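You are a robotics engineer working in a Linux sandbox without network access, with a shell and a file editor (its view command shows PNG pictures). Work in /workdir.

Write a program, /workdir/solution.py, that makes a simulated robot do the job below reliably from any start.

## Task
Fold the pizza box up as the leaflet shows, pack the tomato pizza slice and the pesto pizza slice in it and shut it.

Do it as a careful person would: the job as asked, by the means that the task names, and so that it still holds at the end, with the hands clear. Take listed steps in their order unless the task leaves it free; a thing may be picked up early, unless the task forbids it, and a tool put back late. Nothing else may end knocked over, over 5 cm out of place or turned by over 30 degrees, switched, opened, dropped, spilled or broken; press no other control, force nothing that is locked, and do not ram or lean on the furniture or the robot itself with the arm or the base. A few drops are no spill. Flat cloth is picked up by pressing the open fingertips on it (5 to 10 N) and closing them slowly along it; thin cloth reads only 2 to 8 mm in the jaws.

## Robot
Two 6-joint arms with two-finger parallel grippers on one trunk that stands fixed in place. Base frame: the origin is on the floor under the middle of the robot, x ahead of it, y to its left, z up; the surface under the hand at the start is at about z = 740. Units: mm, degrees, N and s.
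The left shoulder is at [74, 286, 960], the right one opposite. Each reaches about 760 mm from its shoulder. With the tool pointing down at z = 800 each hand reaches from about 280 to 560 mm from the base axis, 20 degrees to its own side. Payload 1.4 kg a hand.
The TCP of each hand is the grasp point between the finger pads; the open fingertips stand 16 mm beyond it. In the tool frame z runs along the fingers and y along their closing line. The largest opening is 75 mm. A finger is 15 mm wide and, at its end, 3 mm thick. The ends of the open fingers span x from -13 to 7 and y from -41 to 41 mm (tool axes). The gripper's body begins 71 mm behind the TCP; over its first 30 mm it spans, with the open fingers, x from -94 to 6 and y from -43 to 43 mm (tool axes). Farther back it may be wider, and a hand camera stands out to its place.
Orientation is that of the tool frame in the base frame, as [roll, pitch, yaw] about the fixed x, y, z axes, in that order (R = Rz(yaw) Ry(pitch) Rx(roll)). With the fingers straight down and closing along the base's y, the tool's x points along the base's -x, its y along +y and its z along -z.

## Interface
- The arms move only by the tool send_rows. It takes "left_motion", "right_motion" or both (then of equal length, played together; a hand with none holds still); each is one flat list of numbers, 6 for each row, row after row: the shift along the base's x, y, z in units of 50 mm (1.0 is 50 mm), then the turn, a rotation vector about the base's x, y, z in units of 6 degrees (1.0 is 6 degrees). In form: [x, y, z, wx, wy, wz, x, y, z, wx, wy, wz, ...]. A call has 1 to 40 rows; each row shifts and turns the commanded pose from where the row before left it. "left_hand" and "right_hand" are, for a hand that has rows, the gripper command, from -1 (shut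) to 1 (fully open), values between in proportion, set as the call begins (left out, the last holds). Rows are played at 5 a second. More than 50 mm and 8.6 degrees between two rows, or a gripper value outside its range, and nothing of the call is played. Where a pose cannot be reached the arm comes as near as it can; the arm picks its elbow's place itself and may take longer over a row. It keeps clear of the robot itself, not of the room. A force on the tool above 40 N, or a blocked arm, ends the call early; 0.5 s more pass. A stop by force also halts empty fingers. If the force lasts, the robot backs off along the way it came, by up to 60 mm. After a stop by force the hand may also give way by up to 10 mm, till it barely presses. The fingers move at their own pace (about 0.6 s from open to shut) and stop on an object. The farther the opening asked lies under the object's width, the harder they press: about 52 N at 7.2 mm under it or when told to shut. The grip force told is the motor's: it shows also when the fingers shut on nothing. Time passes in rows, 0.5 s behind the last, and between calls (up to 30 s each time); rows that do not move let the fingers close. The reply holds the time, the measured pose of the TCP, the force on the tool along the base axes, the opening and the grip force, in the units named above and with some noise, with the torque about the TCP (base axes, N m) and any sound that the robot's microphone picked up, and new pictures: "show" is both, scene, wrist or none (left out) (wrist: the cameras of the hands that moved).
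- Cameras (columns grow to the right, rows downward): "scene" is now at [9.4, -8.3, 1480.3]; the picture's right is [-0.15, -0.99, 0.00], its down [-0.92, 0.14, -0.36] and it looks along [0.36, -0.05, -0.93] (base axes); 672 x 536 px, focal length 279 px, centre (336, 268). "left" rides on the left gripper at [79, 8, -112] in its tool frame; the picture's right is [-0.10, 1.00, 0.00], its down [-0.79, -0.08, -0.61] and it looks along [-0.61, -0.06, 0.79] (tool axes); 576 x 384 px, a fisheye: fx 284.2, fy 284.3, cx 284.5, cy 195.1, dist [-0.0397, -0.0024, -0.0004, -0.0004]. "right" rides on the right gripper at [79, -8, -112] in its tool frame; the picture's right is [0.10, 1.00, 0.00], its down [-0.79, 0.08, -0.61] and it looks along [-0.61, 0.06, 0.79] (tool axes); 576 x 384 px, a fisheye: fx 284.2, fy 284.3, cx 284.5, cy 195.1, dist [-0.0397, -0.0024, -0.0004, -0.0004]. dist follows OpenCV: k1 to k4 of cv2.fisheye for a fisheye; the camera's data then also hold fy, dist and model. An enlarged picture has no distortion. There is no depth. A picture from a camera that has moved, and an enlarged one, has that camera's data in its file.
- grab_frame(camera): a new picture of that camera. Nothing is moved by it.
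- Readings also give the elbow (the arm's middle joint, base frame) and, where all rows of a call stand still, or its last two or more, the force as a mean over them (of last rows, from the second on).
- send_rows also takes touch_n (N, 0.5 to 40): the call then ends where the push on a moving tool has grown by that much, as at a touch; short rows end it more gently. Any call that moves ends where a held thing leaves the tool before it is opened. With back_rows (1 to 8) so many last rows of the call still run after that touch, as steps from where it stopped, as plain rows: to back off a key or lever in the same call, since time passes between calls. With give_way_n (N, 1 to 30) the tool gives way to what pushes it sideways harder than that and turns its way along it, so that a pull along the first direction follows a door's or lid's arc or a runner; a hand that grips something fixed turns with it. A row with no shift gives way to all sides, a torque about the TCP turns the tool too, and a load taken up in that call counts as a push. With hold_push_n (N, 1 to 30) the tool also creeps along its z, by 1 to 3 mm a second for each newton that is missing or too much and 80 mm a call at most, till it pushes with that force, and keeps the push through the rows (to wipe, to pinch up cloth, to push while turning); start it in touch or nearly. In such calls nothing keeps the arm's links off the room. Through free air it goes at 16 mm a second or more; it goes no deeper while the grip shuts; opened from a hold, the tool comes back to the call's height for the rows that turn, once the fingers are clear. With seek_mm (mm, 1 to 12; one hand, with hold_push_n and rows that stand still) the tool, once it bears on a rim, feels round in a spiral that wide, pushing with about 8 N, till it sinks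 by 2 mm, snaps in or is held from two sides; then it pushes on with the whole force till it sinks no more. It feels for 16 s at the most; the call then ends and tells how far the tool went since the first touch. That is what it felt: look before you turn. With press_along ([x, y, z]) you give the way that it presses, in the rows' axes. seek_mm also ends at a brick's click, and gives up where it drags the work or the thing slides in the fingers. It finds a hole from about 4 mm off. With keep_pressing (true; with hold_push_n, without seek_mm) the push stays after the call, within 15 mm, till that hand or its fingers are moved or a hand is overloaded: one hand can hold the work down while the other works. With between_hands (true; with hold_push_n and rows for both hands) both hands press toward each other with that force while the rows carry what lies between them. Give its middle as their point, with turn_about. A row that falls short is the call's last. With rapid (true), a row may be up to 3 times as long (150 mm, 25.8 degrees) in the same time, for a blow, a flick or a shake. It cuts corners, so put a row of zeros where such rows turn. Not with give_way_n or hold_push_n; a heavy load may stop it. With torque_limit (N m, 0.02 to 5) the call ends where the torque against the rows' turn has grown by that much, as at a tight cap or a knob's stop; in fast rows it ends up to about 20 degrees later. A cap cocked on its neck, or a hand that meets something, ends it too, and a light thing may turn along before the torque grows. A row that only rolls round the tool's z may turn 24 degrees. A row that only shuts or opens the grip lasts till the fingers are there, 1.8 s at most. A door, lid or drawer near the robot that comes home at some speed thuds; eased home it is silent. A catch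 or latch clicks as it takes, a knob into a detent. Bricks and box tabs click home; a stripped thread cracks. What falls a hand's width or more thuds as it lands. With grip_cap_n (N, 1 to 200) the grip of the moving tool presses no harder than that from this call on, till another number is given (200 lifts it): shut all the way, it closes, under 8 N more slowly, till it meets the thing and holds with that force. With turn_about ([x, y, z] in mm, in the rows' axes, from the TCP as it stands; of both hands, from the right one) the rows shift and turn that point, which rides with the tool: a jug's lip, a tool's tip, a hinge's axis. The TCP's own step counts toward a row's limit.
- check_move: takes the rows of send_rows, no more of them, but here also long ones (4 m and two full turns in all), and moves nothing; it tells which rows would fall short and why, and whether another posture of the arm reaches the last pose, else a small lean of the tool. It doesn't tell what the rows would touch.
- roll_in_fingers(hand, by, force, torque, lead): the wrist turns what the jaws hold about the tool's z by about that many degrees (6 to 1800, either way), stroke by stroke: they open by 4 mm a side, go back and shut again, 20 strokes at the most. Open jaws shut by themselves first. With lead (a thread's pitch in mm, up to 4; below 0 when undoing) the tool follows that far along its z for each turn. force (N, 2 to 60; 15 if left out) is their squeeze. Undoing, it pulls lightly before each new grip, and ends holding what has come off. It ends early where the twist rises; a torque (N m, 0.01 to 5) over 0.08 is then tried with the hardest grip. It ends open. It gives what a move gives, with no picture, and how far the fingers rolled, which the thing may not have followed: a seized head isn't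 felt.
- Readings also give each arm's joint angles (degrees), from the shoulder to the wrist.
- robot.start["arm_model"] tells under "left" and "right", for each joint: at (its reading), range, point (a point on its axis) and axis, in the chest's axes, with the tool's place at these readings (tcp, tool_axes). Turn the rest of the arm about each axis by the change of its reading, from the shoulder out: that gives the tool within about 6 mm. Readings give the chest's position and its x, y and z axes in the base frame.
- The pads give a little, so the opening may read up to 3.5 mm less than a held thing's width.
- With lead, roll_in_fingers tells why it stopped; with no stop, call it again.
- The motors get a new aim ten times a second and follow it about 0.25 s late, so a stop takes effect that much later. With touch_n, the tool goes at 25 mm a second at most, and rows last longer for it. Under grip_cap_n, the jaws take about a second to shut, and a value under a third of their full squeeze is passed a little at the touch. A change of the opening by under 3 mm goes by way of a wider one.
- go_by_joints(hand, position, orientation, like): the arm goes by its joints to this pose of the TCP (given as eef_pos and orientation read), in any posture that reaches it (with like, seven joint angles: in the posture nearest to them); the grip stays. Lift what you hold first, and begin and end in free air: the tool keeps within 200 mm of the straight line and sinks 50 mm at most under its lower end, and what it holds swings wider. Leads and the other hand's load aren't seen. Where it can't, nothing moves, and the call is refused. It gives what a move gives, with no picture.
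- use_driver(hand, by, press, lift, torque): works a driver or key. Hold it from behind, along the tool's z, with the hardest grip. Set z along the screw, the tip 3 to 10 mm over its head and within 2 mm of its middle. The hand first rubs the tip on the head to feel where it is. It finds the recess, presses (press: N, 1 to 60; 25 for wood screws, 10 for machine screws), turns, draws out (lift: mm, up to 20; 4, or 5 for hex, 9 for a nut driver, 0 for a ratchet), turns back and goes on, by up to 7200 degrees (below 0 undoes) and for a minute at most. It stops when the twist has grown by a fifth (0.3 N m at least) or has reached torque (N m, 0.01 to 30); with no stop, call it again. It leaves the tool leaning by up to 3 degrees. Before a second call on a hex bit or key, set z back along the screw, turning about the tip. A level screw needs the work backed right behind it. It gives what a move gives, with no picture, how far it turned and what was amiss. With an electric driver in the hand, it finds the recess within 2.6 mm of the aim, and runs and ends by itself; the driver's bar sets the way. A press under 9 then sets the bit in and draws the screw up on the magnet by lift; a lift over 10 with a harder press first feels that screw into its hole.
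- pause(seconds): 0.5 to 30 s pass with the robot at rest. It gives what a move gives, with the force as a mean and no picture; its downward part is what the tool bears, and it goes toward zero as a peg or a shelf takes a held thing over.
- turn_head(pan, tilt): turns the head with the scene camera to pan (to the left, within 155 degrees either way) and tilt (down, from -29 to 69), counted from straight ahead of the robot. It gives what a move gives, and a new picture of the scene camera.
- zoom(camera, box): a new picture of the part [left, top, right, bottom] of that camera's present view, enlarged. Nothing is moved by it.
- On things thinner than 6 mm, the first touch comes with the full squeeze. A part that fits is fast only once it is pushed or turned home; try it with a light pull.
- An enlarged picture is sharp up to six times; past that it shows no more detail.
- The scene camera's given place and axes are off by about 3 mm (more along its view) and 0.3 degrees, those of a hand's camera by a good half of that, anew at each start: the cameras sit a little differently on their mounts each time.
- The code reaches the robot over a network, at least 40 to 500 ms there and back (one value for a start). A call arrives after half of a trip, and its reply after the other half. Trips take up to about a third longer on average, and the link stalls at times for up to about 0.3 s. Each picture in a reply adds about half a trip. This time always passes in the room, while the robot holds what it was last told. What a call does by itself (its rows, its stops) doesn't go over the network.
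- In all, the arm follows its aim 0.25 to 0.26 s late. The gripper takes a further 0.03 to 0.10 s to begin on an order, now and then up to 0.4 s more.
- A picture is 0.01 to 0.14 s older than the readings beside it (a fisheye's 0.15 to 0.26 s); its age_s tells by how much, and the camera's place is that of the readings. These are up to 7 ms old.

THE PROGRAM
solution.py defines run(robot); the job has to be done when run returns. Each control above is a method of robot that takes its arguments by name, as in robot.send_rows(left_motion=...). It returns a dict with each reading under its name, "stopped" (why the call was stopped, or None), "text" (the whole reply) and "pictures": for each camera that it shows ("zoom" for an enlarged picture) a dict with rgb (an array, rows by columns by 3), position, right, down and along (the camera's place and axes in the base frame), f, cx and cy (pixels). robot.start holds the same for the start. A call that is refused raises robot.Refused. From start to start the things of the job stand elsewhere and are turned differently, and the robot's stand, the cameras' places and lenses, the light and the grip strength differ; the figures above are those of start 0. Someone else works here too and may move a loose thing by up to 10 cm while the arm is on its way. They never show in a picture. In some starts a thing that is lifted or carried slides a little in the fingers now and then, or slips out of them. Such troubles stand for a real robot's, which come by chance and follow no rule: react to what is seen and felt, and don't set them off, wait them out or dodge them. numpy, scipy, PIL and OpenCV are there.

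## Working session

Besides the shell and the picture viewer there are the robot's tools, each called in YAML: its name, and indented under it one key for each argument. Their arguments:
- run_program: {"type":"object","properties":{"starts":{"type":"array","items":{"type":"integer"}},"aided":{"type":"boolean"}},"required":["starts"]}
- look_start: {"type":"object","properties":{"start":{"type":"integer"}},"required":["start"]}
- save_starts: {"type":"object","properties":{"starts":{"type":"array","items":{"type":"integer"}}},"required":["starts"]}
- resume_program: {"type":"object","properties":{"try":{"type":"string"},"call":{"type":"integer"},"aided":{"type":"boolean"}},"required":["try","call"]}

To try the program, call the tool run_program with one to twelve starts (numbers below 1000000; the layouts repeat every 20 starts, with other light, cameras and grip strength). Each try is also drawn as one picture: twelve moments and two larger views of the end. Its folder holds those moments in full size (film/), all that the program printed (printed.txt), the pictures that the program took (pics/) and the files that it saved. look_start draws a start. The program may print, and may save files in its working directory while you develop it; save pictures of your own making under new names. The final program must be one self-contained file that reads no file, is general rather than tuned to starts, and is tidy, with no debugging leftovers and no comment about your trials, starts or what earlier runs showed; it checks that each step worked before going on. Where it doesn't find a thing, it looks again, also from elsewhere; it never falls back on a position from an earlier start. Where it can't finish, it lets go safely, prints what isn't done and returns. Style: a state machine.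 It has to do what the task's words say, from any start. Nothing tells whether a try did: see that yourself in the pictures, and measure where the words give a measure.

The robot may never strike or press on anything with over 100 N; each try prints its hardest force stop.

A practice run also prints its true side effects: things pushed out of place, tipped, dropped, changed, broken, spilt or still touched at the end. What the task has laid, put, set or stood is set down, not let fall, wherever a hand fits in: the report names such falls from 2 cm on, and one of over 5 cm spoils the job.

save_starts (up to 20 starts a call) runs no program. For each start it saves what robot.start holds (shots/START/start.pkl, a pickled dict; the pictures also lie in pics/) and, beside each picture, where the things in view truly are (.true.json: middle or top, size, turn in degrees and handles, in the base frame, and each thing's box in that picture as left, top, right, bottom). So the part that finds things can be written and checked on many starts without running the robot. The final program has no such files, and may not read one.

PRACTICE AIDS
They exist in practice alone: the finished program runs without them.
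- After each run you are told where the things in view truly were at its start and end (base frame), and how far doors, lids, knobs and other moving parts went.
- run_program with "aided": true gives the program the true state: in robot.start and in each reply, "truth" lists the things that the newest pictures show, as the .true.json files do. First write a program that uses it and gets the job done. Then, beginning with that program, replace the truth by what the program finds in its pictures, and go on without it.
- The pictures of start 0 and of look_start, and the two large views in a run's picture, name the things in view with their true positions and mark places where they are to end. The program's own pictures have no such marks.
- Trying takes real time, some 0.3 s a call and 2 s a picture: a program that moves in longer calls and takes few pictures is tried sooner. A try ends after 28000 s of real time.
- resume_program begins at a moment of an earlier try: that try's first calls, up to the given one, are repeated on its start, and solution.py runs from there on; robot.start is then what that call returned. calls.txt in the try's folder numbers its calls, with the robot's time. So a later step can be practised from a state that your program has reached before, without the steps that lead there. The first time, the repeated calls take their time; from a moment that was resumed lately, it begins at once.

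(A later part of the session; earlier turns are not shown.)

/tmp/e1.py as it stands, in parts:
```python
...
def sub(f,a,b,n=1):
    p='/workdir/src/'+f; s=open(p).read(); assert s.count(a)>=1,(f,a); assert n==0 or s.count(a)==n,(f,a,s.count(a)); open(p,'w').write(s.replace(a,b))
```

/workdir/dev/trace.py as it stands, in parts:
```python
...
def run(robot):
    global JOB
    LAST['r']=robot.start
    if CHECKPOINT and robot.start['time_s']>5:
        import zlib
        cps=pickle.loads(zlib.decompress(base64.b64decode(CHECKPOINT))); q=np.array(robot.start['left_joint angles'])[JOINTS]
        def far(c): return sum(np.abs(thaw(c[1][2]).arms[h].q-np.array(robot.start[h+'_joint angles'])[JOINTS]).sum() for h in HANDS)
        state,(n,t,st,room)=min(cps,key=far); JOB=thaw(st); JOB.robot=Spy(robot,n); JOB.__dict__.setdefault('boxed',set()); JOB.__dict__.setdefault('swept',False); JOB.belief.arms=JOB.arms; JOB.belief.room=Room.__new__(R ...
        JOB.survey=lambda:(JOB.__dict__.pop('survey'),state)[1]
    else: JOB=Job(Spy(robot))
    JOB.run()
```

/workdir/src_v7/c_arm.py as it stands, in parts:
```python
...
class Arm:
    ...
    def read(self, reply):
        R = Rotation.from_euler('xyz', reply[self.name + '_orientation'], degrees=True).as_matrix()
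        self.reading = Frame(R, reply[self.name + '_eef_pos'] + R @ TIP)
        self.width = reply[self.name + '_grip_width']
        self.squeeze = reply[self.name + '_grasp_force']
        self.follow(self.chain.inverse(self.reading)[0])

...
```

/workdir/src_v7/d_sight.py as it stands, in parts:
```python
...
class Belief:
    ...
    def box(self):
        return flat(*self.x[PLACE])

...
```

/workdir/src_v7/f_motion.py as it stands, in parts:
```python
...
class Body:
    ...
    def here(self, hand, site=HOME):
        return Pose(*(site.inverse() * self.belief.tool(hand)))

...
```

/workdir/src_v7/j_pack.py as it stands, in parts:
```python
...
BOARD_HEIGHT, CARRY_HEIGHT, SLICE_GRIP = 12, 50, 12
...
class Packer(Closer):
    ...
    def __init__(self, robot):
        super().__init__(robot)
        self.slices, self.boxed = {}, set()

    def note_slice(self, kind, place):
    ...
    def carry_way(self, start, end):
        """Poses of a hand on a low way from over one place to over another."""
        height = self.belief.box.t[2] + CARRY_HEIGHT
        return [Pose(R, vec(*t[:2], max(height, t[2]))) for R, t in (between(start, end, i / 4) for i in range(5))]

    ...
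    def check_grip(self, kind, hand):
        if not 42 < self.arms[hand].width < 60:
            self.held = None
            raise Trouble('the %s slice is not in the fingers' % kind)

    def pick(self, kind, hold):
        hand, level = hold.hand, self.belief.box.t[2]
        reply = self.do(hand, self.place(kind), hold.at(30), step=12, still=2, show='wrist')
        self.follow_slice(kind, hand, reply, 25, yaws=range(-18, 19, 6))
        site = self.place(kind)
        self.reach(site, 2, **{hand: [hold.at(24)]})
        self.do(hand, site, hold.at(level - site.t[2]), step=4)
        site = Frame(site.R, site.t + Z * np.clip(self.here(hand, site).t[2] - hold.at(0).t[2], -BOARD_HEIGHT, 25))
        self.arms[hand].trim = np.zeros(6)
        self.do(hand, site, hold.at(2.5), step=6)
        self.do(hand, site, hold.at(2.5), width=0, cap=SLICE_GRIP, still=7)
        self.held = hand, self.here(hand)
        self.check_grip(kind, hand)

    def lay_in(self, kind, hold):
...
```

```bash
cd /workdir; sh V 078_start27 526 617 zzz | grep -v ARRANGE | cut -c1-130 | grep -v "^[0-9]* \(travel\|overlook\|views\)" | head -110; grep -h "slipp\|slid\|moved" runs/078_start27/printed.txt | head
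```

```text
 SIGHT pesto scene [285 -234 752] yaw 10 true[286 -235 752] yaw 10 tilt 0
 SIGHT tomato scene [308 -333 752] yaw 17 true[309 -332 752] yaw 17 tilt 0
 SIGHT tomato right [312 -335 752] yaw 17 true[309 -332 752] yaw 17 tilt 0
531 pick r[-19 -427 41] w75.0 g0 F[0 0 -1] W0 T(336,92,0,-1,0)
 SIGHT tomato right [313 -331 752] yaw 17 true[309 -332 752] yaw 17 tilt 0
532 pick r[-16 -427 39] w75.0 g0 F[0 0 -1] W1 T(336,92,0,-1,0)
533 pick r[-17 -424 36] w75.0 g0 F[0 0 0] W0 T(336,92,0,-1,0)
534 pick r[-20 -424 12] w74.6 g0 F[3 0 -22] W26 T(336,92,0,-1,0)
535 pick r[-17 -424 15] w75.4 g0 F[0 0 1] W2 T(336,92,0,-1,0)
536 pick r[-16 -424 15] w52.1 g16 F[0 0 1] W0 T(336,92,0,-1,0)
537 lay_in r[-17 -424 48] w52.1 g16 F[0 0 4] W1 T(336,92,0,-1,0)
538 lay_in r[34 -1 47] w52.1 g16 F[0 0 0] W1 T(336,92,0,-1,0)
 SIGHT tomato right [369 90 784] yaw 88 true[371 90 786] yaw 89 tilt 0
 LOOK right 93/93 d(-1,1,-0) inner 89/98 top 89/81
539 lay_in r[37 2 50] w52.1 g16 F[0 0 0] W3 T(336,92,0,-1,0)
540 lay_in r[37 3 52] w52.1 g16 F[0 0 -1] W1 T(336,92,0,-1,0)
541 lay_in r[36 0 15] w52.1 g16 F[0 0 -1] W1 T(336,92,0,-1,0)
542 set_down r[36 1 3] w52.1 g16 F[1 1 -4] W1 T(336,92,0,-1,0)
543 set_down r[36 0 4] w61.8 g0 F[0 0 0] W1 T(336,92,0,-1,0)
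544 set_down r[38 0 74] w61.8 g0 F[0 0 1] W2 T(336,92,0,-1,0)
 LOOK left 119/125 d(0,1,-1) inner 89/98 top 89/81
 SIGHT tomato left [372 91 743] yaw 86 true[372 92 743] yaw 88 tilt 0
 SIGHT pesto right [289 -237 752] yaw 10 true[286 -235 752] yaw 10 tilt 0
549 pick r[-42 -330 41] w74.8 g0 F[0 0 -1] W1 T(336,92,0,-1,0)
 SIGHT pesto right [288 -233 752] yaw 10 true[286 -235 752] yaw 10 tilt 0
550 pick r[-40 -328 37] w74.8 g0 F[0 0 -1] W0 T(336,92,0,-1,0)
551 pick r[-41 -326 36] w74.8 g0 F[0 0 0] W1 T(336,92,0,-1,0)
552 pick r[-45 -327 11] w74.7 g0 F[-1 0 -15] W17 T(336,92,0,-1,0)
553 pick r[-44 -327 13] w74.8 g0 F[1 0 2] W1 T(336,92,0,-1,0)
554 pick r[-41 -326 15] w51.7 g11 F[0 0 1] W0 T(336,92,0,-1,0)
555 lay_in r[-40 -326 48] w51.7 g12 F[0 0 3] W1 T(336,92,0,-1,0)
556 lay_in r[-42 -188 48] w31.7 g0 F[6 6 133] W1 T(336,92,0,-1,0)
557 lay_in r[-35 -1 51] w0.1 g14 F[0 0 0] W4 T(336,92,0,-1,0)
558 let_go r[-35 -2 50] w0.1 g14 F[0 0 0] W2 T(336,92,0,-1,0)
559 let_go r[-34 -2 50] w14.0 g0 F[0 0 1] W1 T(336,92,0,-1,0)
560 let_go r[-33 -4 62] w14.0 g0 F[0 1 0] W1 T(336,92,0,-1,0)
561 let_go r[-32 -5 107] w14.0 g0 F[0 0 2] W1 T(336,92,0,-1,0)
562 anchor r[-32 -4 109] w14.0 g0 F[0 0 0] W4 T(336,92,0,-1,0)
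 LOOK scene 286/313 d(3,-1,0) wing- 96/89
 LOOK right 208/210 d(3,-1,0) inner 89/98 top 89/81 wing- 96/89
567 anchor T(336,92,0,-1,0)
 LOOK left 235/236 d(3,-1,0) inner 89/98 top 89/81 wing- 96/89
 SIGHT pesto scene [280 -147 752] yaw 24 true[284 -150 739] yaw 24 tilt 16
 SIGHT tomato scene [370 90 752] yaw 87 true[372 92 743] yaw 88 tilt 0
 LOOK left 120/127 d(3,-1,0) inner 89/98 top 89/81 wing- 96/89
 SIGHT tomato left [375 90 743] yaw 87 true[372 92 743] yaw 88 tilt 0
 SIGHT pesto right [284 -151 752] yaw 24 true[284 -150 739] yaw 24 tilt 16
575 pick r[-56 -244 42] w74.6 g0 F[0 0 0] W0 T(336,92,0,-1,0)
 SIGHT pesto right [282 -148 752] yaw 24 true[284 -150 739] yaw 24 tilt 16
576 pick r[-55 -243 38] w74.6 g0 F[0 0 0] W1 T(336,92,0,-1,0)
577 pick r[-58 -241 36] w74.6 g0 F[0 0 0] W1 T(336,92,0,-1,0)
578 pick r[-59 -242 11] w74.6 g0 F[-1 0 -12] W16 T(336,92,0,-1,0)
579 pick r[-56 -242 13] w74.6 g0 F[0 0 2] W1 T(336,92,0,-1,0)
580 pick r[-55 -241 14] w53.7 g14 F[0 0 1] W0 T(336,92,0,-1,0)
581 lay_in r[-55 -242 49] w53.7 g14 F[0 0 3] W2 T(336,92,0,-1,0)
582 lay_in r[-37 -4 50] w53.7 g14 F[0 0 1] W0 T(350,222,0,-32,0)
 SIGHT pesto right [300 88 788] yaw 92 true[304 91 774] yaw 89 tilt 16
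 LOOK right None d(-11,-131,31) inner 89/98 top 89/81 wing- 96/89
583 set_down r[-54 -241 49] w53.7 g14 F[0 0 0] W4 T(350,222,0,-32,0)
584 set_down r[-57 -243 13] w53.7 g14 F[0 0 -7] W7 T(350,222,0,-32,0)
585 set_down r[-57 -244 14] w62.7 g0 F[0 0 0] W1 T(350,222,0,-32,0)
586 set_down r[-57 -243 83] w62.7 g0 F[0 0 1] W1 T(350,222,0,-32,0)
587 let_go r[-56 -243 84] w62.7 g0 F[0 0 0] W1 T(350,222,0,-32,0)
588 let_go r[-56 -243 83] w74.9 g0 F[0 0 0] W1 T(350,222,0,-32,0)
589 let_go r[-56 -243 94] w74.9 g0 F[0 0 2] W0 T(350,222,0,-32,0)
590 let_go r[-56 -243 141] w74.9 g0 F[0 0 2] W0 T(350,222,0,-32,0)
 LOOK scene 275/275 d(7,2,-0) inner 89/98 top 89/81 wing- 96/89
 LOOK right 199/201 d(4,-0,-0) inner 89/98 top 89/81 wing- 96/89
 LOOK left 267/274 d(3,3,-0) inner 89/98 top 89/81 wing- 96/89
 SIGHT pesto scene [281 -145 752] yaw 22 true[283 -151 739] yaw 22 tilt 16
 SIGHT tomato scene [377 202 752] yaw 55 true[381 203 743] yaw 56 tilt 0
 LOOK left 156/190 d(2,2,-0) inner 89/98 top 89/81 wing- 96/89
 SIGHT tomato left [383 204 743] yaw 57 true[381 203 743] yaw 56 tilt 0
 LOOK left 137/138 d(3,-0,0) inner 89/98 top 89/81
602 carry l[80 -27 24] w35.6 g0 F[0 0 -1] W1 T(350,222,0,-32,0)
603 carry l[79 -27 23] w2.1 g59 F[0 0 -1] W2 T(349,223,0,-32,0)
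604 carry l[125 -94 23] w2.0 g59 F[0 0 1] W1 T(323,102,1,0,0)
605 carry l[126 -95 23] w25.8 g0 F[0 0 1] W1 T(323,102,0,0,0)
606 rise l[80 -25 105] w25.8 g0 F[0 0 1] W1 T(323,102,0,0,0)
 LOOK left 133/136 d(5,1,1) inner 89/98 top 89/81
 SIGHT pesto right [286 -149 752] yaw 22 true[283 -151 739] yaw 22 tilt 16
609 pick r[-50 -253 40] w74.9 g0 F[0 0 1] W0 T(323,102,0,0,0)
 SIGHT pesto right [284 -148 752] yaw 23 true[283 -151 739] yaw 22 tilt 16
610 pick r[-49 -252 36] w74.9 g0 F[0 0 0] W1 T(323,102,0,0,0)
611 pick r[-50 -251 36] w74.9 g0 F[0 0 0] W0 T(323,102,0,0,0)
612 pick r[-53 -252 10] w74.8 g0 F[-1 0 -11] W14 T(323,102,0,0,0)
613 pick r[-50 -251 12] w74.9 g0 F[0 0 2] W0 T(323,102,0,0,0)
614 pick r[-49 -250 13] w53.6 g14 F[0 0 1] W0 T(323,102,0,0,0)
615 lay_in r[-49 -251 48] w53.0 g14 F[0 0 3] W0 T(323,102,0,0,0)
616 lay_in r[-35 -4 48] w53.0 g14 F[0 0 0] W1 T(333,235,0,-31,0)
 SIGHT pesto right [292 97 787] yaw 93 true[294 98 774] yaw 91 tilt 15
 LOOK right None d(-5,-132,32) inner 89/98 top 89/81 wing- 96/89
617 set_down r[-49 -250 48] w53.6 g14 F[0 0 1] W3 T(333,235,0,-31,0)
```

```bash
cd /workdir; cat > /tmp/e.py <<'E'
exec(open('/tmp/e1.py').read())
sub('j_pack.py',"""        self.slices, self.boxed = {}, set()
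""","""        self.slices, self.boxed, self.handled, self.carry_height = {}, set(), set(), CARRY_HEIGHT
""")
sub('j_pack.py',"height = self.belief.box.t[2] + CARRY_HEIGHT","height = self.belief.box.t[2] + self.carry_height")
sub('j_pack.py',"""    def pick(self, kind, hold):
        hand, level = hold.hand, self.belief.box.t[2]
""","""    def pick(self, kind, hold):
        \"\"\"Grips a slice. One that was handled before may lie askew and hang low, so it will be carried higher.\"\"\"
        hand, level = hold.hand, self.belief.box.t[2]
""")
sub('j_pack.py',"""        self.held = hand, self.here(hand)
        self.check_grip(kind, hand)
""","""        self.held, self.carry_height = (hand, self.here(hand)), CARRY_HEIGHT + 18 * (kind in self.handled)
        self.handled.add(kind)
        self.check_grip(kind, hand)
""")
E
python3 /tmp/e.py; sed -i "s/JOB.__dict__.setdefault('swept',False);/JOB.__dict__.setdefault('swept',False); JOB.__dict__.setdefault('handled',set()); JOB.__dict__.setdefault('carry_height',50);/" dev/trace.py; python3 mk.py dev; cd t; python3 smoke.py 6 2>&1 | tail -5
```

```text
3:survey 6:calibrate 142:side_walls 181:ears 259:front_wall 431:lid_edges 445:back_wall 485:packing 515:shut 
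start 6 calls 515 11s
```

run_program:
  starts: [33,41,27,40,43,45,49,51,56,57,59,53]
  aided: true

```text
start 33: the program ran to its end; ended at 2733 s after 1120 calls; force stops 2, the hardest at 40 N; side effects: none; picture: runs/079_start33/film.png
truly, at the start (base frame, mm): pizza box middle [392.0, 174.0, 741.0], turned 14.0 degrees; tomato pizza slice middle [507.0, -149.0, 763.0], turned 128.0 degrees; pizza box inside top [392.0, 176.0, 743.0], turned 14.0 degrees; pesto pizza slice middle [425.0, -206.0, 763.0], turned 121.0 degrees; pizza box left side middle [295.0, 150.0, 741.0], turned to 0.0 degrees (shut 90.0, open 0.0); pizza box back wall middle [367.0, 276.0, 741.0], turned to -0.0 degrees (shut 90.0, open 0.0); pizza box left back ear middle [270.0, 251.0, 741.0], turned to 0.0 degrees (shut 90.0, open 0.0); pizza box front wall middle [417.0, 72.0, 741.0], turned to -0.0 degrees (shut 90.0, open 0.0); pizza box right side middle [489.0, 198.0, 741.0], turned to 0.0 degrees (shut 90.0, open 0.0); pizza box left front ear middle [321.0, 47.0, 741.0], turned to 0.0 degrees (shut 90.0, open 0.0); pizza box wall top middle [423.0, 50.0, 741.0], turned to 0.0 degrees (shut 90.0, open 0.0); pizza box right back ear middle [464.0, 299.0, 741.0], turned to 0.0 degrees (shut 90.0, open 0.0); pizza box inner wall middle [428.0, 30.0, 741.0], turned to 0.0 degrees (shut 90.0, open 0.0); pizza box right front ear middle [515.0, 95.0, 741.0], turned to 0.0 degrees (shut 90.0, open 0.0); pizza box lid middle [343.0, 373.0, 741.0], turned to 0.0 degrees (shut 90.0, open 0.0); pizza box left lid wing middle [254.0, 354.0, 741.0], turned to 0.0 degrees (shut 90.0, open 0.0)
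truly, at the end (base frame, mm): pizza box middle [352.0, 101.0, 741.0], turned 2.0 degrees; tomato pizza slice middle [317.0, 98.0, 754.0], turned -90.0 degrees; pizza box inside top [351.0, 103.0, 743.0], turned 2.0 degrees; pesto pizza slice middle [387.0, 100.0, 754.0], turned -89.0 degrees; beaker ring middle [357.0, -739.0, 748.0], turned -82.0 degrees; slim beaker middle [500.0, -690.0, 796.0], turned -90.0 degrees; pizza box left back ear middle [289.0, 183.0, 760.0], turned to 89.2 degrees (shut 90.0, open 0.0); pizza box back wall middle [349.0, 189.0, 760.0], turned to 86.4 degrees (shut 90.0, open 0.0); pizza box right back ear middle [409.0, 186.0, 760.0], turned to 89.2 degrees (shut 90.0, open 0.0)
truly, parts that move: pizza box left side turns from 90 (shut) to 0 (open) degrees: 0 at the start, 0 to 142.4 on the way, 89.5 at the end; pizza box back wall turns from 90 (shut) to 0 (open) degrees: -0 at the start, -0.9 to 90.7 on the way, 86.4 at the end; pizza box left back ear turns from 90 (shut) to 0 (open) degrees: 0 at the start, -18.4 to 149.6 on the way, 89.2 at the end; pizza box front wall turns from 90 (shut) to 0 (open) degrees: -0 at the start, -0.1 to 90.7 on the way, 89.2 at the end; pizza box right side turns from 90 (shut) to 0 (open) degrees: 0 at the start, 0 to 144.4 on the way, 90.5 at the end; pizza box left front ear turns from 90 (shut) to 0 (open) degrees: 0 at the start, -18.4 to 149.1 on the way, 89.5 at the end; pizza box wall top turns from 90 (shut) to 0 (open) degrees: 0 at the start, -0.1 to 98.4 on the way, 81.5 at the end; pizza box right back ear turns from 90 (shut) to 0 (open) degrees: 0 at the start, -19.5 to 145.5 on the way, 89.2 at the end
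lid_edges: the wing- does not stay up
lid_edges: the left camera does not show the box as expected

start 41: the program ran to its end; ended at 1983 s after 654 calls; force stops 0; side effects: none; picture: runs/079_start41/film.png
truly, at the start (base frame, mm): pizza box middle [470.0, 170.0, 741.0], turned 14.0 degrees; tomato pizza slice middle [509.0, -116.0, 763.0], turned 141.0 degrees; pizza box inside top [470.0, 171.0, 743.0], turned 14.0 degrees; pesto pizza slice middle [442.0, -190.0, 763.0], turned 134.0 degrees; pizza box lid flap middle [399.0, 462.0, 741.0], turned to 0.0 degrees (shut 90.0, open 0.0); pizza box left lid wing middle [332.0, 350.0, 741.0], turned to 0.0 degrees (shut 90.0, open 0.0); pizza box lid middle [421.0, 369.0, 741.0], turned to 0.0 degrees (shut 90.0, open 0.0); beaker ring middle [407.0, -739.0, 748.0], turned -82.0 degrees; pizza box right lid wing middle [509.0, 393.0, 741.0], turned to 0.0 degrees (shut 90.0, open 0.0); slim beaker middle [550.0, -690.0, 796.0], turned -90.0 degrees; pizza box left back ear middle [348.0, 247.0, 741.0], turned to 0.0 degrees (shut 90.0, open 0.0); pizza box back wall middle [445.0, 272.0, 741.0], turned to -0.0 degrees (shut 90.0, open 0.0); pizza box right back ear middle [542.0, 295.0, 741.0], turned to 0.0 degrees (shut 90.0, open 0.0); spacer tube middle [580.0, -800.0, 790.0], turned -90.0 degrees; serving board middle [476.0, -153.0, 746.0], turned 138.0 degrees; pizza box left side middle [373.0, 146.0, 741.0], turned to 0.0 degrees (shut 90.0, open 0.0)
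truly, at the end (base frame, mm): pizza box middle [399.0, 100.0, 741.0], turned 1.0 degrees; tomato pizza slice middle [364.0, 100.0, 754.0], turned -90.0 degrees; pizza box inside top [399.0, 101.0, 743.0], turned 1.0 degrees; pesto pizza slice middle [438.0, 104.0, 754.0], turned -90.0 degrees; beaker ring middle [407.0, -739.0, 748.0], turned -82.0 degrees; pizza box left back ear middle [337.0, 182.0, 760.0], turned to 89.2 degrees (shut 90.0, open 0.0); pizza box back wall middle [397.0, 187.0, 760.0], turned to 86.8 degrees (shut 90.0, open 0.0); slim beaker middle [550.0, -690.0, 796.0], turned -90.0 degrees; pizza box right back ear middle [458.0, 184.0, 760.0], turned to 89.2 degrees (shut 90.0, open 0.0)
truly, parts that move: pizza box lid flap turns from 90 (shut) to 0 (open) degrees: 0 at the start, 0 to 120.1 on the way, 83.8 at the end; pizza box left lid wing turns from 90 (shut) to 0 (open) degrees: 0 at the start, 0 to 152.4 on the way, 90.9 at the end; pizza box lid turns from 90 (shut) to 0 (open) degrees: 0 at the start, -0.2 to 95.7 on the way, 95.5 at the end; pizza box right lid wing turns from 90 (shut) to 0 (open) degrees: 0 at the start, 0 to 172 on the way, 101.5 at the end; pizza box left back ear turns from 90 (shut) to 0 (open) degrees: 0 at the start, -56.6 to 147.9 on the way, 89.2 at the end; pizza box back wall turns from 90 (shut) to 0 (open) degrees: -0 at the start, -0.7 to 90.7 on the way, 86.8 at the end; pizza box right back ear turns from 90 (shut) to 0 (open) degrees: 0 at the start, -38.2 to 128.4 on the way, 89.2 at the end; pizza box left side turns from 90 (shut) to 0 (open) degrees: 0 at the start, 0 to 153.5 on the way, 89.6 at the end
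side_walls: the arm fell short of a pose

start 27: the program ran to its end; ended at 1927 s after 656 calls; force stops 2, the hardest at 40 N; side effects: none; picture: runs/079_start27/film.png
truly, at the start (base frame, mm): pizza box middle [251.0, 49.0, 741.0], turned -23.0 degrees; tomato pizza slice middle [309.0, -332.0, 763.0], turned 17.0 degrees; pizza box inside top [251.0, 51.0, 743.0], turned -23.0 degrees; pesto pizza slice middle [286.0, -235.0, 763.0], turned 10.0 degrees; pizza box right side middle [343.0, 10.0, 741.0], turned to 0.0 degrees (shut 90.0, open 0.0); pizza box front wall middle [210.0, -48.0, 741.0], turned to -0.0 degrees (shut 90.0, open 0.0); pizza box wall top middle [201.0, -68.0, 741.0], turned to 0.0 degrees (shut 90.0, open 0.0); pizza box left side middle [158.0, 88.0, 741.0], turned to 0.0 degrees (shut 90.0, open 0.0); pizza box back wall middle [291.0, 146.0, 741.0], turned to -0.0 degrees (shut 90.0, open 0.0); pizza box right front ear middle [301.0, -87.0, 741.0], turned to 0.0 degrees (shut 90.0, open 0.0); pizza box inner wall middle [193.0, -88.0, 741.0], turned to 0.0 degrees (shut 90.0, open 0.0); pizza box right back ear middle [383.0, 107.0, 741.0], turned to 0.0 degrees (shut 90.0, open 0.0); pizza box left back ear middle [199.0, 184.0, 741.0], turned to 0.0 degrees (shut 90.0, open 0.0); serving board middle [297.0, -283.0, 746.0], turned 14.0 degrees; pizza box lid middle [330.0, 238.0, 741.0], turned to 0.0 degrees (shut 90.0, open 0.0); pizza box right lid wing middle [415.0, 206.0, 741.0], turned to 0.0 degrees (shut 90.0, open 0.0)
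truly, at the end (base frame, mm): pizza box middle [324.0, 98.0, 741.0], turned 0.0 degrees; tomato pizza slice middle [359.0, 99.0, 754.0], turned 90.0 degrees; pizza box inside top [324.0, 99.0, 743.0], turned 0.0 degrees; pesto pizza slice middle [287.0, 99.0, 754.0], turned 90.0 degrees; serving board middle [297.0, -283.0, 746.0], turned 14.0 degrees; slim beaker middle [400.0, -790.0, 796.0], turned -90.0 degrees; pizza box left back ear middle [263.0, 181.0, 760.0], turned to 89.2 degrees (shut 90.0, open 0.0); pizza box back wall middle [324.0, 185.0, 760.0], turned to 86.2 degrees (shut 90.0, open 0.0); beaker ring middle [256.0, -839.0, 748.0], turned -82.0 degrees; pizza box right back ear middle [383.0, 181.0, 759.0], turned to 89.3 degrees (shut 90.0, open 0.0)
truly, parts that move: pizza box right side turns from 90 (shut) to 0 (open) degrees: 0 at the start, 0 to 161.6 on the way, 91.9 at the end; pizza box front wall turns from 90 (shut) to 0 (open) degrees: -0 at the start, -0.1 to 90.8 on the way, 89.3 at the end; pizza box wall top turns from 90 (shut) to 0 (open) degrees: 0 at the start, 0 to 98.7 on the way, 81.1 at the end; pizza box left side turns from 90 (shut) to 0 (open) degrees: 0 at the start, 0 to 151.6 on the way, 89.6 at the end; pizza box back wall turns from 90 (shut) to 0 (open) degrees: -0 at the start, -1.1 to 90.7 on the way, 86.2 at the end; pizza box right front ear turns from 90 (shut) to 0 (open) degrees: 0 at the start, -76.2 to 145.8 on the way, 89.5 at the end; pizza box inner wall turns from 90 (shut) to 0 (open) degrees: 0 at the start, -1.5 to 112.9 on the way, 97.7 at the end; pizza box right back ear turns from 90 (shut) to 0 (open) degrees: 0 at the start, -76.7 to 147.9 on the way, 89.3 at the end
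side_walls: the left camera does not show the box as expected
side_walls: the left camera does not show the box as expected
side_walls: the left camera does not show the box as expected
packing: the pesto slice is not in the fingers

start 40: the program ran to its end; ended at 1032 s after 314 calls; force stops 0; side effects: none; picture: runs/079_start40/film.png
truly, at the start (base frame, mm): pizza box middle [281.0, 36.0, 741.0], turned 28.0 degrees; tomato pizza slice middle [362.0, -205.0, 763.0], turned 177.0 degrees; pizza box inside top [280.0, 37.0, 743.0], turned 28.0 degrees; pesto pizza slice middle [352.0, -305.0, 763.0], turned 170.0 degrees; pizza box left side middle [192.0, -11.0, 741.0], turned to 0.0 degrees (shut 90.0, open 0.0); pizza box back wall middle [232.0, 129.0, 741.0], turned to -0.0 degrees (shut 90.0, open 0.0); pizza box right side middle [369.0, 82.0, 741.0], turned to 0.0 degrees (shut 90.0, open 0.0); pizza box front wall middle [329.0, -57.0, 741.0], turned to -0.0 degrees (shut 90.0, open 0.0); pizza box left back ear middle [144.0, 82.0, 741.0], turned to 0.0 degrees (shut 90.0, open 0.0); pizza box wall top middle [339.0, -77.0, 741.0], turned to 0.0 degrees (shut 90.0, open 0.0); pizza box right back ear middle [321.0, 175.0, 741.0], turned to 0.0 degrees (shut 90.0, open 0.0); pizza box left front ear middle [241.0, -104.0, 741.0], turned to 0.0 degrees (shut 90.0, open 0.0); pizza box right front ear middle [418.0, -12.0, 741.0], turned to 0.0 degrees (shut 90.0, open 0.0); pizza box inner wall middle [349.0, -96.0, 741.0], turned to 0.0 degrees (shut 90.0, open 0.0); pizza box lid middle [185.0, 218.0, 741.0], turned to 0.0 degrees (shut 90.0, open 0.0); serving board middle [357.0, -255.0, 746.0], turned 174.0 degrees
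truly, at the end (base frame, mm): pizza box middle [380.0, 100.0, 741.0], turned 6.0 degrees; tomato pizza slice middle [362.0, -205.0, 763.0], turned 177.0 degrees; pizza box inside top [380.0, 101.0, 743.0], turned 6.0 degrees; pesto pizza slice middle [352.0, -305.0, 763.0], turned 170.0 degrees; pizza box left back ear middle [276.0, 189.0, 761.0], turned to -43.9 degrees (shut 90.0, open 0.0); pizza box back wall middle [370.0, 204.0, 741.0], turned to -0.0 degrees (shut 90.0, open 0.0); pizza box left lid wing middle [269.0, 298.0, 742.0], turned to 0.3 degrees (shut 90.0, open 0.0); pizza box lid middle [360.0, 304.0, 741.0], turned to 0.0 degrees (shut 90.0, open 0.0); pizza box left side middle [300.0, 92.0, 760.0], turned to 95.0 degrees (shut 90.0, open 0.0); pizza box right back ear middle [460.0, 210.0, 760.0], turned to -24.4 degrees (shut 90.0, open 0.0); pizza box right lid wing middle [450.0, 315.0, 742.0], turned to 0.0 degrees (shut 90.0, open 0.0); pizza box right side middle [461.0, 107.0, 760.0], turned to 89.2 degrees (shut 90.0, open 0.0); pizza box lid flap middle [351.0, 399.0, 741.0], turned to 0.0 degrees (shut 90.0, open 0.0); pizza box left front ear middle [294.0, -9.0, 761.0], turned to -43.4 degrees (shut 90.0, open 0.0); pizza box front wall middle [390.0, -5.0, 742.0], turned to 0.0 degrees (shut 90.0, open 0.0); pizza box wall top middle [392.0, -27.0, 742.0], turned to -0.0 degrees (shut 90.0, open 0.0)
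truly, parts that move: pizza box left side turns from 90 (shut) to 0 (open) degrees: 0 at the start, 0 to 161.5 on the way, 95 at the end; pizza box back wall turns from 90 (shut) to 0 (open) degrees: -0 at the start, -0 to 0.4 on the way, -0 at the end; pizza box right side turns from 90 (shut) to 0 (open) degrees: 0 at the start, 0 to 150.9 on the way, 89.2 at the end; pizza box front wall turns from 90 (shut) to 0 (open) degrees: -0 at the start, -0 to 0.3 on the way, 0 at the end; pizza box left back ear turns from 90 (shut) to 0 (open) degrees: 0 at the start, -76.2 to 0.7 on the way, -43.9 at the end; pizza box wall top turns from 90 (shut) to 0 (open) degrees: 0 at the start, 0 to 0 on the way, -0 at the end; pizza box right back ear turns from 90 (shut) to 0 (open) degrees: 0 at the start, -47.7 to 0.4 on the way, -24.4 at the end; pizza box left front ear turns from 90 (shut) to 0 (open) degrees: 0 at the start, -75.7 to 0.7 on the way, -43.4 at the end
ears: the back ear- is not in the fingers
ears: the back ear- is not in the fingers
ears: the back ear- is not in the fingers
ears: the left camera does not show the box as expected
ears: the back ear- is not in the fingers
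ears: the back ear- is not in the fingers
ears: the back ear- is not in the fingers
Not done: the ears are not folded in; the front wall is not rolled in with its tabs home; the wings and the flap of the lid are not folded; the back wall is not up; the slices are not both packed; the lid is not shut.

start 43: the program ran to its end; ended at 2618 s after 929 calls; force stops 5, the hardest at 40 N; side effects: none; picture: runs/079_start43/film.png
truly, at the start (base frame, mm): pizza box middle [326.0, 73.0, 741.0], turned 32.0 degrees; tomato pizza slice middle [554.0, -265.0, 763.0], turned 76.0 degrees; pizza box inside top [325.0, 75.0, 743.0], turned 32.0 degrees; pesto pizza slice middle [458.0, -235.0, 763.0], turned 69.0 degrees; pizza box back wall middle [270.0, 162.0, 741.0], turned to -0.0 degrees (shut 90.0, open 0.0); pizza box right side middle [411.0, 126.0, 741.0], turned to 0.0 degrees (shut 90.0, open 0.0); pizza box left side middle [242.0, 20.0, 741.0], turned to 0.0 degrees (shut 90.0, open 0.0); pizza box right back ear middle [355.0, 215.0, 741.0], turned to 0.0 degrees (shut 90.0, open 0.0); pizza box front wall middle [382.0, -16.0, 741.0], turned to -0.0 degrees (shut 90.0, open 0.0); pizza box left back ear middle [186.0, 108.0, 741.0], turned to 0.0 degrees (shut 90.0, open 0.0); pizza box wall top middle [394.0, -35.0, 741.0], turned to 0.0 degrees (shut 90.0, open 0.0); pizza box right front ear middle [467.0, 37.0, 741.0], turned to 0.0 degrees (shut 90.0, open 0.0); pizza box left front ear middle [298.0, -70.0, 741.0], turned to 0.0 degrees (shut 90.0, open 0.0); pizza box inner wall middle [406.0, -53.0, 741.0], turned to 0.0 degrees (shut 90.0, open 0.0); pizza box lid middle [217.0, 247.0, 741.0], turned to 0.0 degrees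 (shut 90.0, open 0.0); pizza box right lid wing middle [293.0, 297.0, 741.0], turned to 0.0 degrees (shut 90.0, open 0.0)
truly, at the end (base frame, mm): pizza box middle [348.0, 120.0, 741.0], turned 2.0 degrees; tomato pizza slice middle [313.0, 121.0, 754.0], turned 93.0 degrees; pizza box inside top [348.0, 122.0, 743.0], turned 2.0 degrees; pesto pizza slice middle [388.0, 124.0, 754.0], turned 93.0 degrees; pizza box left back ear middle [284.0, 201.0, 760.0], turned to 89.2 degrees (shut 90.0, open 0.0); pizza box back wall middle [344.0, 208.0, 760.0], turned to 86.9 degrees (shut 90.0, open 0.0); pizza box right back ear middle [405.0, 206.0, 760.0], turned to 89.2 degrees (shut 90.0, open 0.0); serving board middle [506.0, -250.0, 746.0], turned 73.0 degrees; pizza box left lid wing middle [270.0, 122.0, 761.0], turned to 87.0 degrees (shut 90.0, open 0.0); pizza box lid middle [348.0, 127.0, 775.0], turned to 95.4 degrees (shut 90.0, open 0.0); pizza box left side middle [267.0, 117.0, 760.0], turned to 89.5 degrees (shut 90.0, open 0.0)
truly, parts that move: pizza box back wall turns from 90 (shut) to 0 (open) degrees: -0 at the start, -0.6 to 90.7 on the way, 86.9 at the end; pizza box right side turns from 90 (shut) to 0 (open) degrees: 0 at the start, 0 to 144.4 on the way, 89.5 at the end; pizza box left side turns from 90 (shut) to 0 (open) degrees: 0 at the start, 0 to 146.6 on the way, 89.5 at the end; pizza box right back ear turns from 90 (shut) to 0 (open) degrees: 0 at the start, -24 to 146.1 on the way, 89.2 at the end; pizza box front wall turns from 90 (shut) to 0 (open) degrees: -0 at the start, -0 to 90.7 on the way, 89.3 at the end; pizza box left back ear turns from 90 (shut) to 0 (open) degrees: 0 at the start, -27.8 to 147.1 on the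 way, 89.2 at the end; pizza box wall top turns from 90 (shut) to 0 (open) degrees: 0 at the start, 0 to 98.3 on the way, 80.4 at the end; pizza box right front ear turns from 90 (shut) to 0 (open) degrees: 0 at the start, -24 to 148.9 on the way, 89.5 at the end
front_wall: the arm stopped: stopped in row 8 (right hand): the force on the tool passed its limit at 40 N (the readings are from after the stop); the commanded pose is now the measured one
lid_edges: the arm fell short of a pose
lid_edges: the wing- does not stay up

start 45: the program ran to its end; ended at 2104 s after 738 calls; force stops 0; side effects: none; picture: runs/079_start45/film.png
truly, at the start (base frame, mm): pizza box middle [324.0, 276.0, 741.0], turned 33.0 degrees; tomato pizza slice middle [334.0, -157.0, 763.0], turned -57.0 degrees; pizza box inside top [323.0, 278.0, 743.0], turned 33.0 degrees; pesto pizza slice middle [421.0, -108.0, 763.0], turned -64.0 degrees; pizza box back wall middle [266.0, 364.0, 741.0], turned to -0.0 degrees (shut 90.0, open 0.0); pizza box right side middle [407.0, 332.0, 741.0], turned to 0.0 degrees (shut 90.0, open 0.0); pizza box left side middle [240.0, 221.0, 741.0], turned to 0.0 degrees (shut 90.0, open 0.0); pizza box right back ear middle [349.0, 419.0, 741.0], turned to 0.0 degrees (shut 90.0, open 0.0); pizza box front wall middle [382.0, 189.0, 741.0], turned to -0.0 degrees (shut 90.0, open 0.0); pizza box left back ear middle [183.0, 309.0, 741.0], turned to 0.0 degrees (shut 90.0, open 0.0); pizza box wall top middle [394.0, 170.0, 741.0], turned to 0.0 degrees (shut 90.0, open 0.0); pizza box right front ear middle [465.0, 243.0, 741.0], turned to 0.0 degrees (shut 90.0, open 0.0); pizza box left front ear middle [299.0, 133.0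, 741.0], turned to 0.0 degrees (shut 90.0, open 0.0); pizza box inner wall middle [406.0, 152.0, 741.0], turned to 0.0 degrees (shut 90.0, open 0.0); pizza box lid middle [211.0, 448.0, 741.0], turned to 0.0 degrees (shut 90.0, open 0.0); pizza box right lid wing middle [285.0, 500.0, 741.0], turned to 0.0 degrees (shut 90.0, open 0.0)
truly, at the end (base frame, mm): pizza box middle [348.0, 117.0, 741.0], turned 0.0 degrees; tomato pizza slice middle [311.0, 120.0, 754.0], turned 88.0 degrees; pizza box inside top [348.0, 119.0, 743.0], turned 0.0 degrees; pesto pizza slice middle [384.0, 123.0, 754.0], turned 89.0 degrees; slim beaker middle [400.0, -690.0, 796.0], turned -90.0 degrees; beaker ring middle [257.0, -739.0, 748.0], turned -82.0 degrees; pizza box left back ear middle [288.0, 200.0, 760.0], turned to 89.2 degrees (shut 90.0, open 0.0); pizza box back wall middle [348.0, 204.0, 760.0], turned to 87.0 degrees (shut 90.0, open 0.0); spacer tube middle [430.0, -800.0, 790.0], turned -90.0 degrees; pizza box right back ear middle [409.0, 200.0, 760.0], turned to 89.2 degrees (shut 90.0, open 0.0); pizza box left lid wing middle [271.0, 122.0, 761.0], turned to 89.0 degrees (shut 90.0, open 0.0); pizza box left side middle [267.0, 117.0, 760.0], turned to 89.5 degrees (shut 90.0, open 0.0); pizza box lid middle [348.0, 124.0, 775.0], turned to 95.3 degrees (shut 90.0, open 0.0)
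truly, parts that move: pizza box back wall turns from 90 (shut) to 0 (open) degrees: -0 at the start, -1.2 to 90.7 on the way, 87 at the end; pizza box right side turns from 90 (shut) to 0 (open) degrees: 0 at the start, 0 to 145.3 on the way, 89.5 at the end; pizza box left side turns from 90 (shut) to 0 (open) degrees: 0 at the start, 0 to 142.5 on the way, 89.5 at the end; pizza box right back ear turns from 90 (shut) to 0 (open) degrees: 0 at the start, -26.5 to 143.2 on the way, 89.2 at the end; pizza box front wall turns from 90 (shut) to 0 (open) degrees: -0 at the start, -0.1 to 90.9 on the way, 89.3 at the end; pizza box left back ear turns from 90 (shut) to 0 (open) degrees: 0 at the start, -19 to 148.2 on the way, 89.2 at the end; pizza box wall top turns from 90 (shut) to 0 (open) degrees: 0 at the start, -0.1 to 90.9 on the way, 80.3 at the end; pizza box right front ear turns from 90 (shut) to 0 (open) degrees: 0 at the start, -26.6 to 148.9 on the way, 89.5 at the end
front_wall: the front wall has not stayed rolled in
front_wall: the front wall has not stayed rolled in

start 49: the program ran to its end; ended at 2551 s after 952 calls; force stops 5, the hardest at 40 N; side effects: none; picture: runs/079_start49/film.png
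truly, at the start (base frame, mm): pizza box middle [283.0, 131.0, 741.0], turned 10.0 degrees; tomato pizza slice middle [291.0, -133.0, 763.0], turned -141.0 degrees; pizza box inside top [283.0, 132.0, 743.0], turned 10.0 degrees; pesto pizza slice middle [350.0, -214.0, 763.0], turned -148.0 degrees; pizza box right side middle [382.0, 148.0, 741.0], turned to 0.0 degrees (shut 90.0, open 0.0); pizza box front wall middle [301.0, 27.0, 741.0], turned to -0.0 degrees (shut 90.0, open 0.0); pizza box back wall middle [265.0, 235.0, 741.0], turned to -0.0 degrees (shut 90.0, open 0.0); pizza box left side middle [184.0, 114.0, 741.0], turned to 0.0 degrees (shut 90.0, open 0.0); pizza box wall top middle [305.0, 6.0, 741.0], turned to 0.0 degrees (shut 90.0, open 0.0); pizza box right front ear middle [400.0, 44.0, 741.0], turned to 0.0 degrees (shut 90.0, open 0.0); pizza box right back ear middle [364.0, 251.0, 741.0], turned to 0.0 degrees (shut 90.0, open 0.0); pizza box inner wall middle [309.0, -16.0, 741.0], turned to 0.0 degrees (shut 90.0, open 0.0); pizza box left front ear middle [203.0, 9.0, 741.0], turned to 0.0 degrees (shut 90.0, open 0.0); pizza box left back ear middle [167.0, 217.0, 741.0], turned to 0.0 degrees (shut 90.0, open 0.0); pizza box lid middle [248.0, 333.0, 741.0], turned to 0.0 degrees (shut 90.0, open 0.0); pizza box right lid wing middle [337.0, 351.0, 741.0], turned to 0.0 degrees (shut 90.0, open 0.0)
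truly, at the end (base frame, mm): pizza box middle [340.0, 112.0, 741.0], turned 1.0 degrees; tomato pizza slice middle [302.0, 114.0, 754.0], turned -91.0 degrees; pizza box inside top [340.0, 113.0, 743.0], turned 1.0 degrees; pesto pizza slice middle [376.0, 115.0, 754.0], turned -90.0 degrees; slim beaker middle [400.0, -740.0, 796.0], turned -90.0 degrees; beaker ring middle [257.0, -789.0, 748.0], turned -82.0 degrees; pizza box left back ear middle [278.0, 194.0, 760.0], turned to 89.2 degrees (shut 90.0, open 0.0); pizza box back wall middle [338.0, 199.0, 760.0], turned to 86.8 degrees (shut 90.0, open 0.0); serving board middle [336.0, -202.0, 746.0], turned -153.0 degrees; pizza box right back ear middle [399.0, 196.0, 760.0], turned to 89.2 degrees (shut 90.0, open 0.0); spacer tube middle [430.0, -850.0, 790.0], turned -90.0 degrees; pizza box left lid wing middle [263.0, 115.0, 761.0], turned to 88.9 degrees (shut 90.0, open 0.0); pizza box lid middle [340.0, 119.0, 775.0], turned to 95.5 degrees (shut 90.0, open 0.0)
truly, parts that move: pizza box right side turns from 90 (shut) to 0 (open) degrees: 0 at the start, 0 to 149.4 on the way, 89.5 at the end; pizza box front wall turns from 90 (shut) to 0 (open) degrees: -0 at the start, -0.1 to 90.7 on the way, 89.2 at the end; pizza box back wall turns from 90 (shut) to 0 (open) degrees: -0 at the start, -1.1 to 90.7 on the way, 86.8 at the end; pizza box left side turns from 90 (shut) to 0 (open) degrees: 0 at the start, 0 to 161.4 on the way, 89.5 at the end; pizza box wall top turns from 90 (shut) to 0 (open) degrees: 0 at the start, 0 to 98.1 on the way, 81.6 at the end; pizza box right front ear turns from 90 (shut) to 0 (open) degrees: 0 at the start, -41.7 to 148.2 on the way, 89.8 at the end; pizza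 box right back ear turns from 90 (shut) to 0 (open) degrees: 0 at the start, -41.7 to 127.8 on the way, 89.2 at the end; pizza box inner wall turns from 90 (shut) to 0 (open) degrees: 0 at the start, -0.5 to 109.8 on the way, 97.2 at the end
ears: the back ear- is not in the fingers
lid_edges: the wing- does not stay up
lid_edges: the wing- does not stay up

start 51: the program ran to its end; ended at 1448 s after 533 calls; force stops 2, the hardest at 40 N; side effects: none; picture: runs/079_start51/film.png
truly, at the start (base frame, mm): pizza box middle [311.0, 158.0, 741.0], turned 20.0 degrees; tomato pizza slice middle [493.0, -206.0, 763.0], turned 104.0 degrees; pizza box inside top [311.0, 159.0, 743.0], turned 20.0 degrees; pesto pizza slice middle [395.0, -224.0, 763.0], turned 97.0 degrees; pizza box front wall middle [348.0, 59.0, 741.0], turned to -0.0 degrees (shut 90.0, open 0.0); serving board middle [444.0, -215.0, 746.0], turned 101.0 degrees; pizza box wall top middle [355.0, 38.0, 741.0], turned to 0.0 degrees (shut 90.0, open 0.0); pizza box left side middle [217.0, 123.0, 741.0], turned to 0.0 degrees (shut 90.0, open 0.0); pizza box inner wall middle [363.0, 18.0, 741.0], turned to 0.0 degrees (shut 90.0, open 0.0); pizza box right side middle [405.0, 192.0, 741.0], turned to 0.0 degrees (shut 90.0, open 0.0); pizza box left front ear middle [254.0, 24.0, 741.0], turned to 0.0 degrees (shut 90.0, open 0.0); pizza box right front ear middle [441.0, 93.0, 741.0], turned to 0.0 degrees (shut 90.0, open 0.0); pizza box back wall middle [275.0, 256.0, 741.0], turned to -0.0 degrees (shut 90.0, open 0.0); pizza box left back ear middle [181.0, 221.0, 741.0], turned to 0.0 degrees (shut 90.0, open 0.0); pizza box right back ear middle [369.0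, 290.0, 741.0], turned to 0.0 degrees (shut 90.0, open 0.0); pizza box lid middle [240.0, 350.0, 741.0], turned to 0.0 degrees (shut 90.0, open 0.0)
truly, at the end (base frame, mm): pizza box middle [347.0, 109.0, 741.0], turned 1.0 degrees; tomato pizza slice middle [314.0, 110.0, 754.0], turned 90.0 degrees; pizza box inside top [347.0, 111.0, 743.0], turned 1.0 degrees; pesto pizza slice middle [384.0, 112.0, 754.0], turned 91.0 degrees; beaker ring middle [307.0, -789.0, 748.0], turned -82.0 degrees; slim beaker middle [450.0, -740.0, 796.0], turned -90.0 degrees; pizza box left back ear middle [285.0, 192.0, 760.0], turned to 89.2 degrees (shut 90.0, open 0.0); pizza box back wall middle [345.0, 197.0, 760.0], turned to 86.7 degrees (shut 90.0, open 0.0); pizza box right back ear middle [406.0, 194.0, 760.0], turned to 89.2 degrees (shut 90.0, open 0.0); serving board middle [444.0, -215.0, 746.0], turned 101.0 degrees; pizza box left lid wing middle [270.0, 113.0, 761.0], turned to 89.0 degrees (shut 90.0, open 0.0); pizza box left side middle [265.0, 108.0, 760.0], turned to 89.8 degrees (shut 90.0, open 0.0); pizza box lid middle [347.0, 116.0, 775.0], turned to 95.6 degrees (shut 90.0, open 0.0)
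truly, parts that move: pizza box front wall turns from 90 (shut) to 0 (open) degrees: -0 at the start, -0.1 to 90.7 on the way, 89.3 at the end; pizza box wall top turns from 90 (shut) to 0 (open) degrees: 0 at the start, 0 to 98.2 on the way, 80.9 at the end; pizza box left side turns from 90 (shut) to 0 (open) degrees: 0 at the start, 0 to 151.5 on the way, 89.8 at the end; pizza box inner wall turns from 90 (shut) to 0 (open) degrees: 0 at the start, -0.5 to 110.9 on the way, 97.9 at the end; pizza box right side turns from 90 (shut) to 0 (open) degrees: 0 at the start, 0 to 150.1 on the way, 89.5 at the end; pizza box left front ear turns from 90 (shut) to 0 (open) degrees: 0 at the start, -49.9 to 147.1 on the way, 89.5 at the end; pizza box right front ear turns from 90 (shut) to 0 (open) degrees: 0 at the start, -44.4 to 141.5 on the way, 89.4 at the end; pizza box back wall turns from 90 (shut) to 0 (open) degrees: -0 at the start, -1.2 to 90.7 on the way, 86.7 at the end

start 56: the program ran to its end; ended at 1348 s after 504 calls; force stops 1, the hardest at 40 N; side effects: none; picture: runs/079_start56/film.png
truly, at the start (base frame, mm): pizza box middle [410.0, 166.0, 741.0], turned -8.0 degrees; tomato pizza slice middle [579.0, -154.0, 763.0], turned 41.0 degrees; pizza box inside top [410.0, 168.0, 743.0], turned -8.0 degrees; pesto pizza slice middle [518.0, -75.0, 763.0], turned 34.0 degrees; pizza box left side middle [311.0, 181.0, 741.0], turned to 0.0 degrees (shut 90.0, open 0.0); pizza box left front ear middle [296.0, 76.0, 741.0], turned to 0.0 degrees (shut 90.0, open 0.0); pizza box front wall middle [395.0, 62.0, 741.0], turned to -0.0 degrees (shut 90.0, open 0.0); pizza box wall top middle [392.0, 41.0, 741.0],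 turned to 0.0 degrees (shut 90.0, open 0.0); pizza box left back ear middle [326.0, 284.0, 741.0], turned to 0.0 degrees (shut 90.0, open 0.0); pizza box inner wall middle [389.0, 19.0, 741.0], turned to 0.0 degrees (shut 90.0, open 0.0); slim beaker middle [500.0, -690.0, 796.0], turned -90.0 degrees; pizza box back wall middle [425.0, 271.0, 741.0], turned to -0.0 degrees (shut 90.0, open 0.0); beaker ring middle [357.0, -739.0, 748.0], turned -82.0 degrees; pizza box right side middle [509.0, 152.0, 741.0], turned to 0.0 degrees (shut 90.0, open 0.0); pizza box right front ear middle [494.0, 47.0, 741.0], turned to 0.0 degrees (shut 90.0, open 0.0); pizza box right back ear middle [524.0, 255.0, 741.0], turned to 0.0 degrees (shut 90.0, open 0.0)
truly, at the end (base frame, mm): pizza box middle [343.0, 101.0, 741.0], turned 0.0 degrees; tomato pizza slice middle [311.0, 100.0, 754.0], turned 89.0 degrees; pizza box inside top [343.0, 103.0, 743.0], turned 0.0 degrees; pesto pizza slice middle [380.0, 109.0, 754.0], turned 89.0 degrees; beaker ring middle [357.0, -739.0, 748.0], turned -82.0 degrees; slim beaker middle [500.0, -690.0, 796.0], turned -90.0 degrees; pizza box left back ear middle [283.0, 185.0, 760.0], turned to 89.2 degrees (shut 90.0, open 0.0); pizza box back wall middle [344.0, 189.0, 760.0], turned to 86.3 degrees (shut 90.0, open 0.0); pizza box right back ear middle [404.0, 185.0, 760.0], turned to 89.2 degrees (shut 90.0, open 0.0); pizza box left lid wing middle [266.0, 107.0, 761.0], turned to 90.1 degrees (shut 90.0, open 0.0)
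truly, parts that move: pizza box left side turns from 90 (shut) to 0 (open) degrees: 0 at the start, 0 to 151 on the way, 89.8 at the end; pizza box left front ear turns from 90 (shut) to 0 (open) degrees: 0 at the start, -47.8 to 149.7 on the way, 89.5 at the end; pizza box front wall turns from 90 (shut) to 0 (open) degrees: -0 at the start, -0.1 to 90.8 on the way, 89.3 at the end; pizza box wall top turns from 90 (shut) to 0 (open) degrees: 0 at the start, 0 to 98.4 on the way, 81 at the end; pizza box left back ear turns from 90 (shut) to 0 (open) degrees: 0 at the start, -47.7 to 147.8 on the way, 89.2 at the end; pizza box inner wall turns from 90 (shut) to 0 (open) degrees: 0 at the start, -1.4 to 109.8 on the way, 97.9 at the end; pizza box back wall turns from 90 (shut) to 0 (open) degrees: -0 at the start, -0.7 to 90.7 on the way, 86.3 at the end; pizza box right side turns from 90 (shut) to 0 (open) degrees: 0 at the start, 0 to 147.9 on the way, 89.5 at the end

start 57: the program ran to its end; ended at 1979 s after 647 calls; force stops 3, the hardest at 40 N; side effects: none; picture: runs/079_start57/film.png
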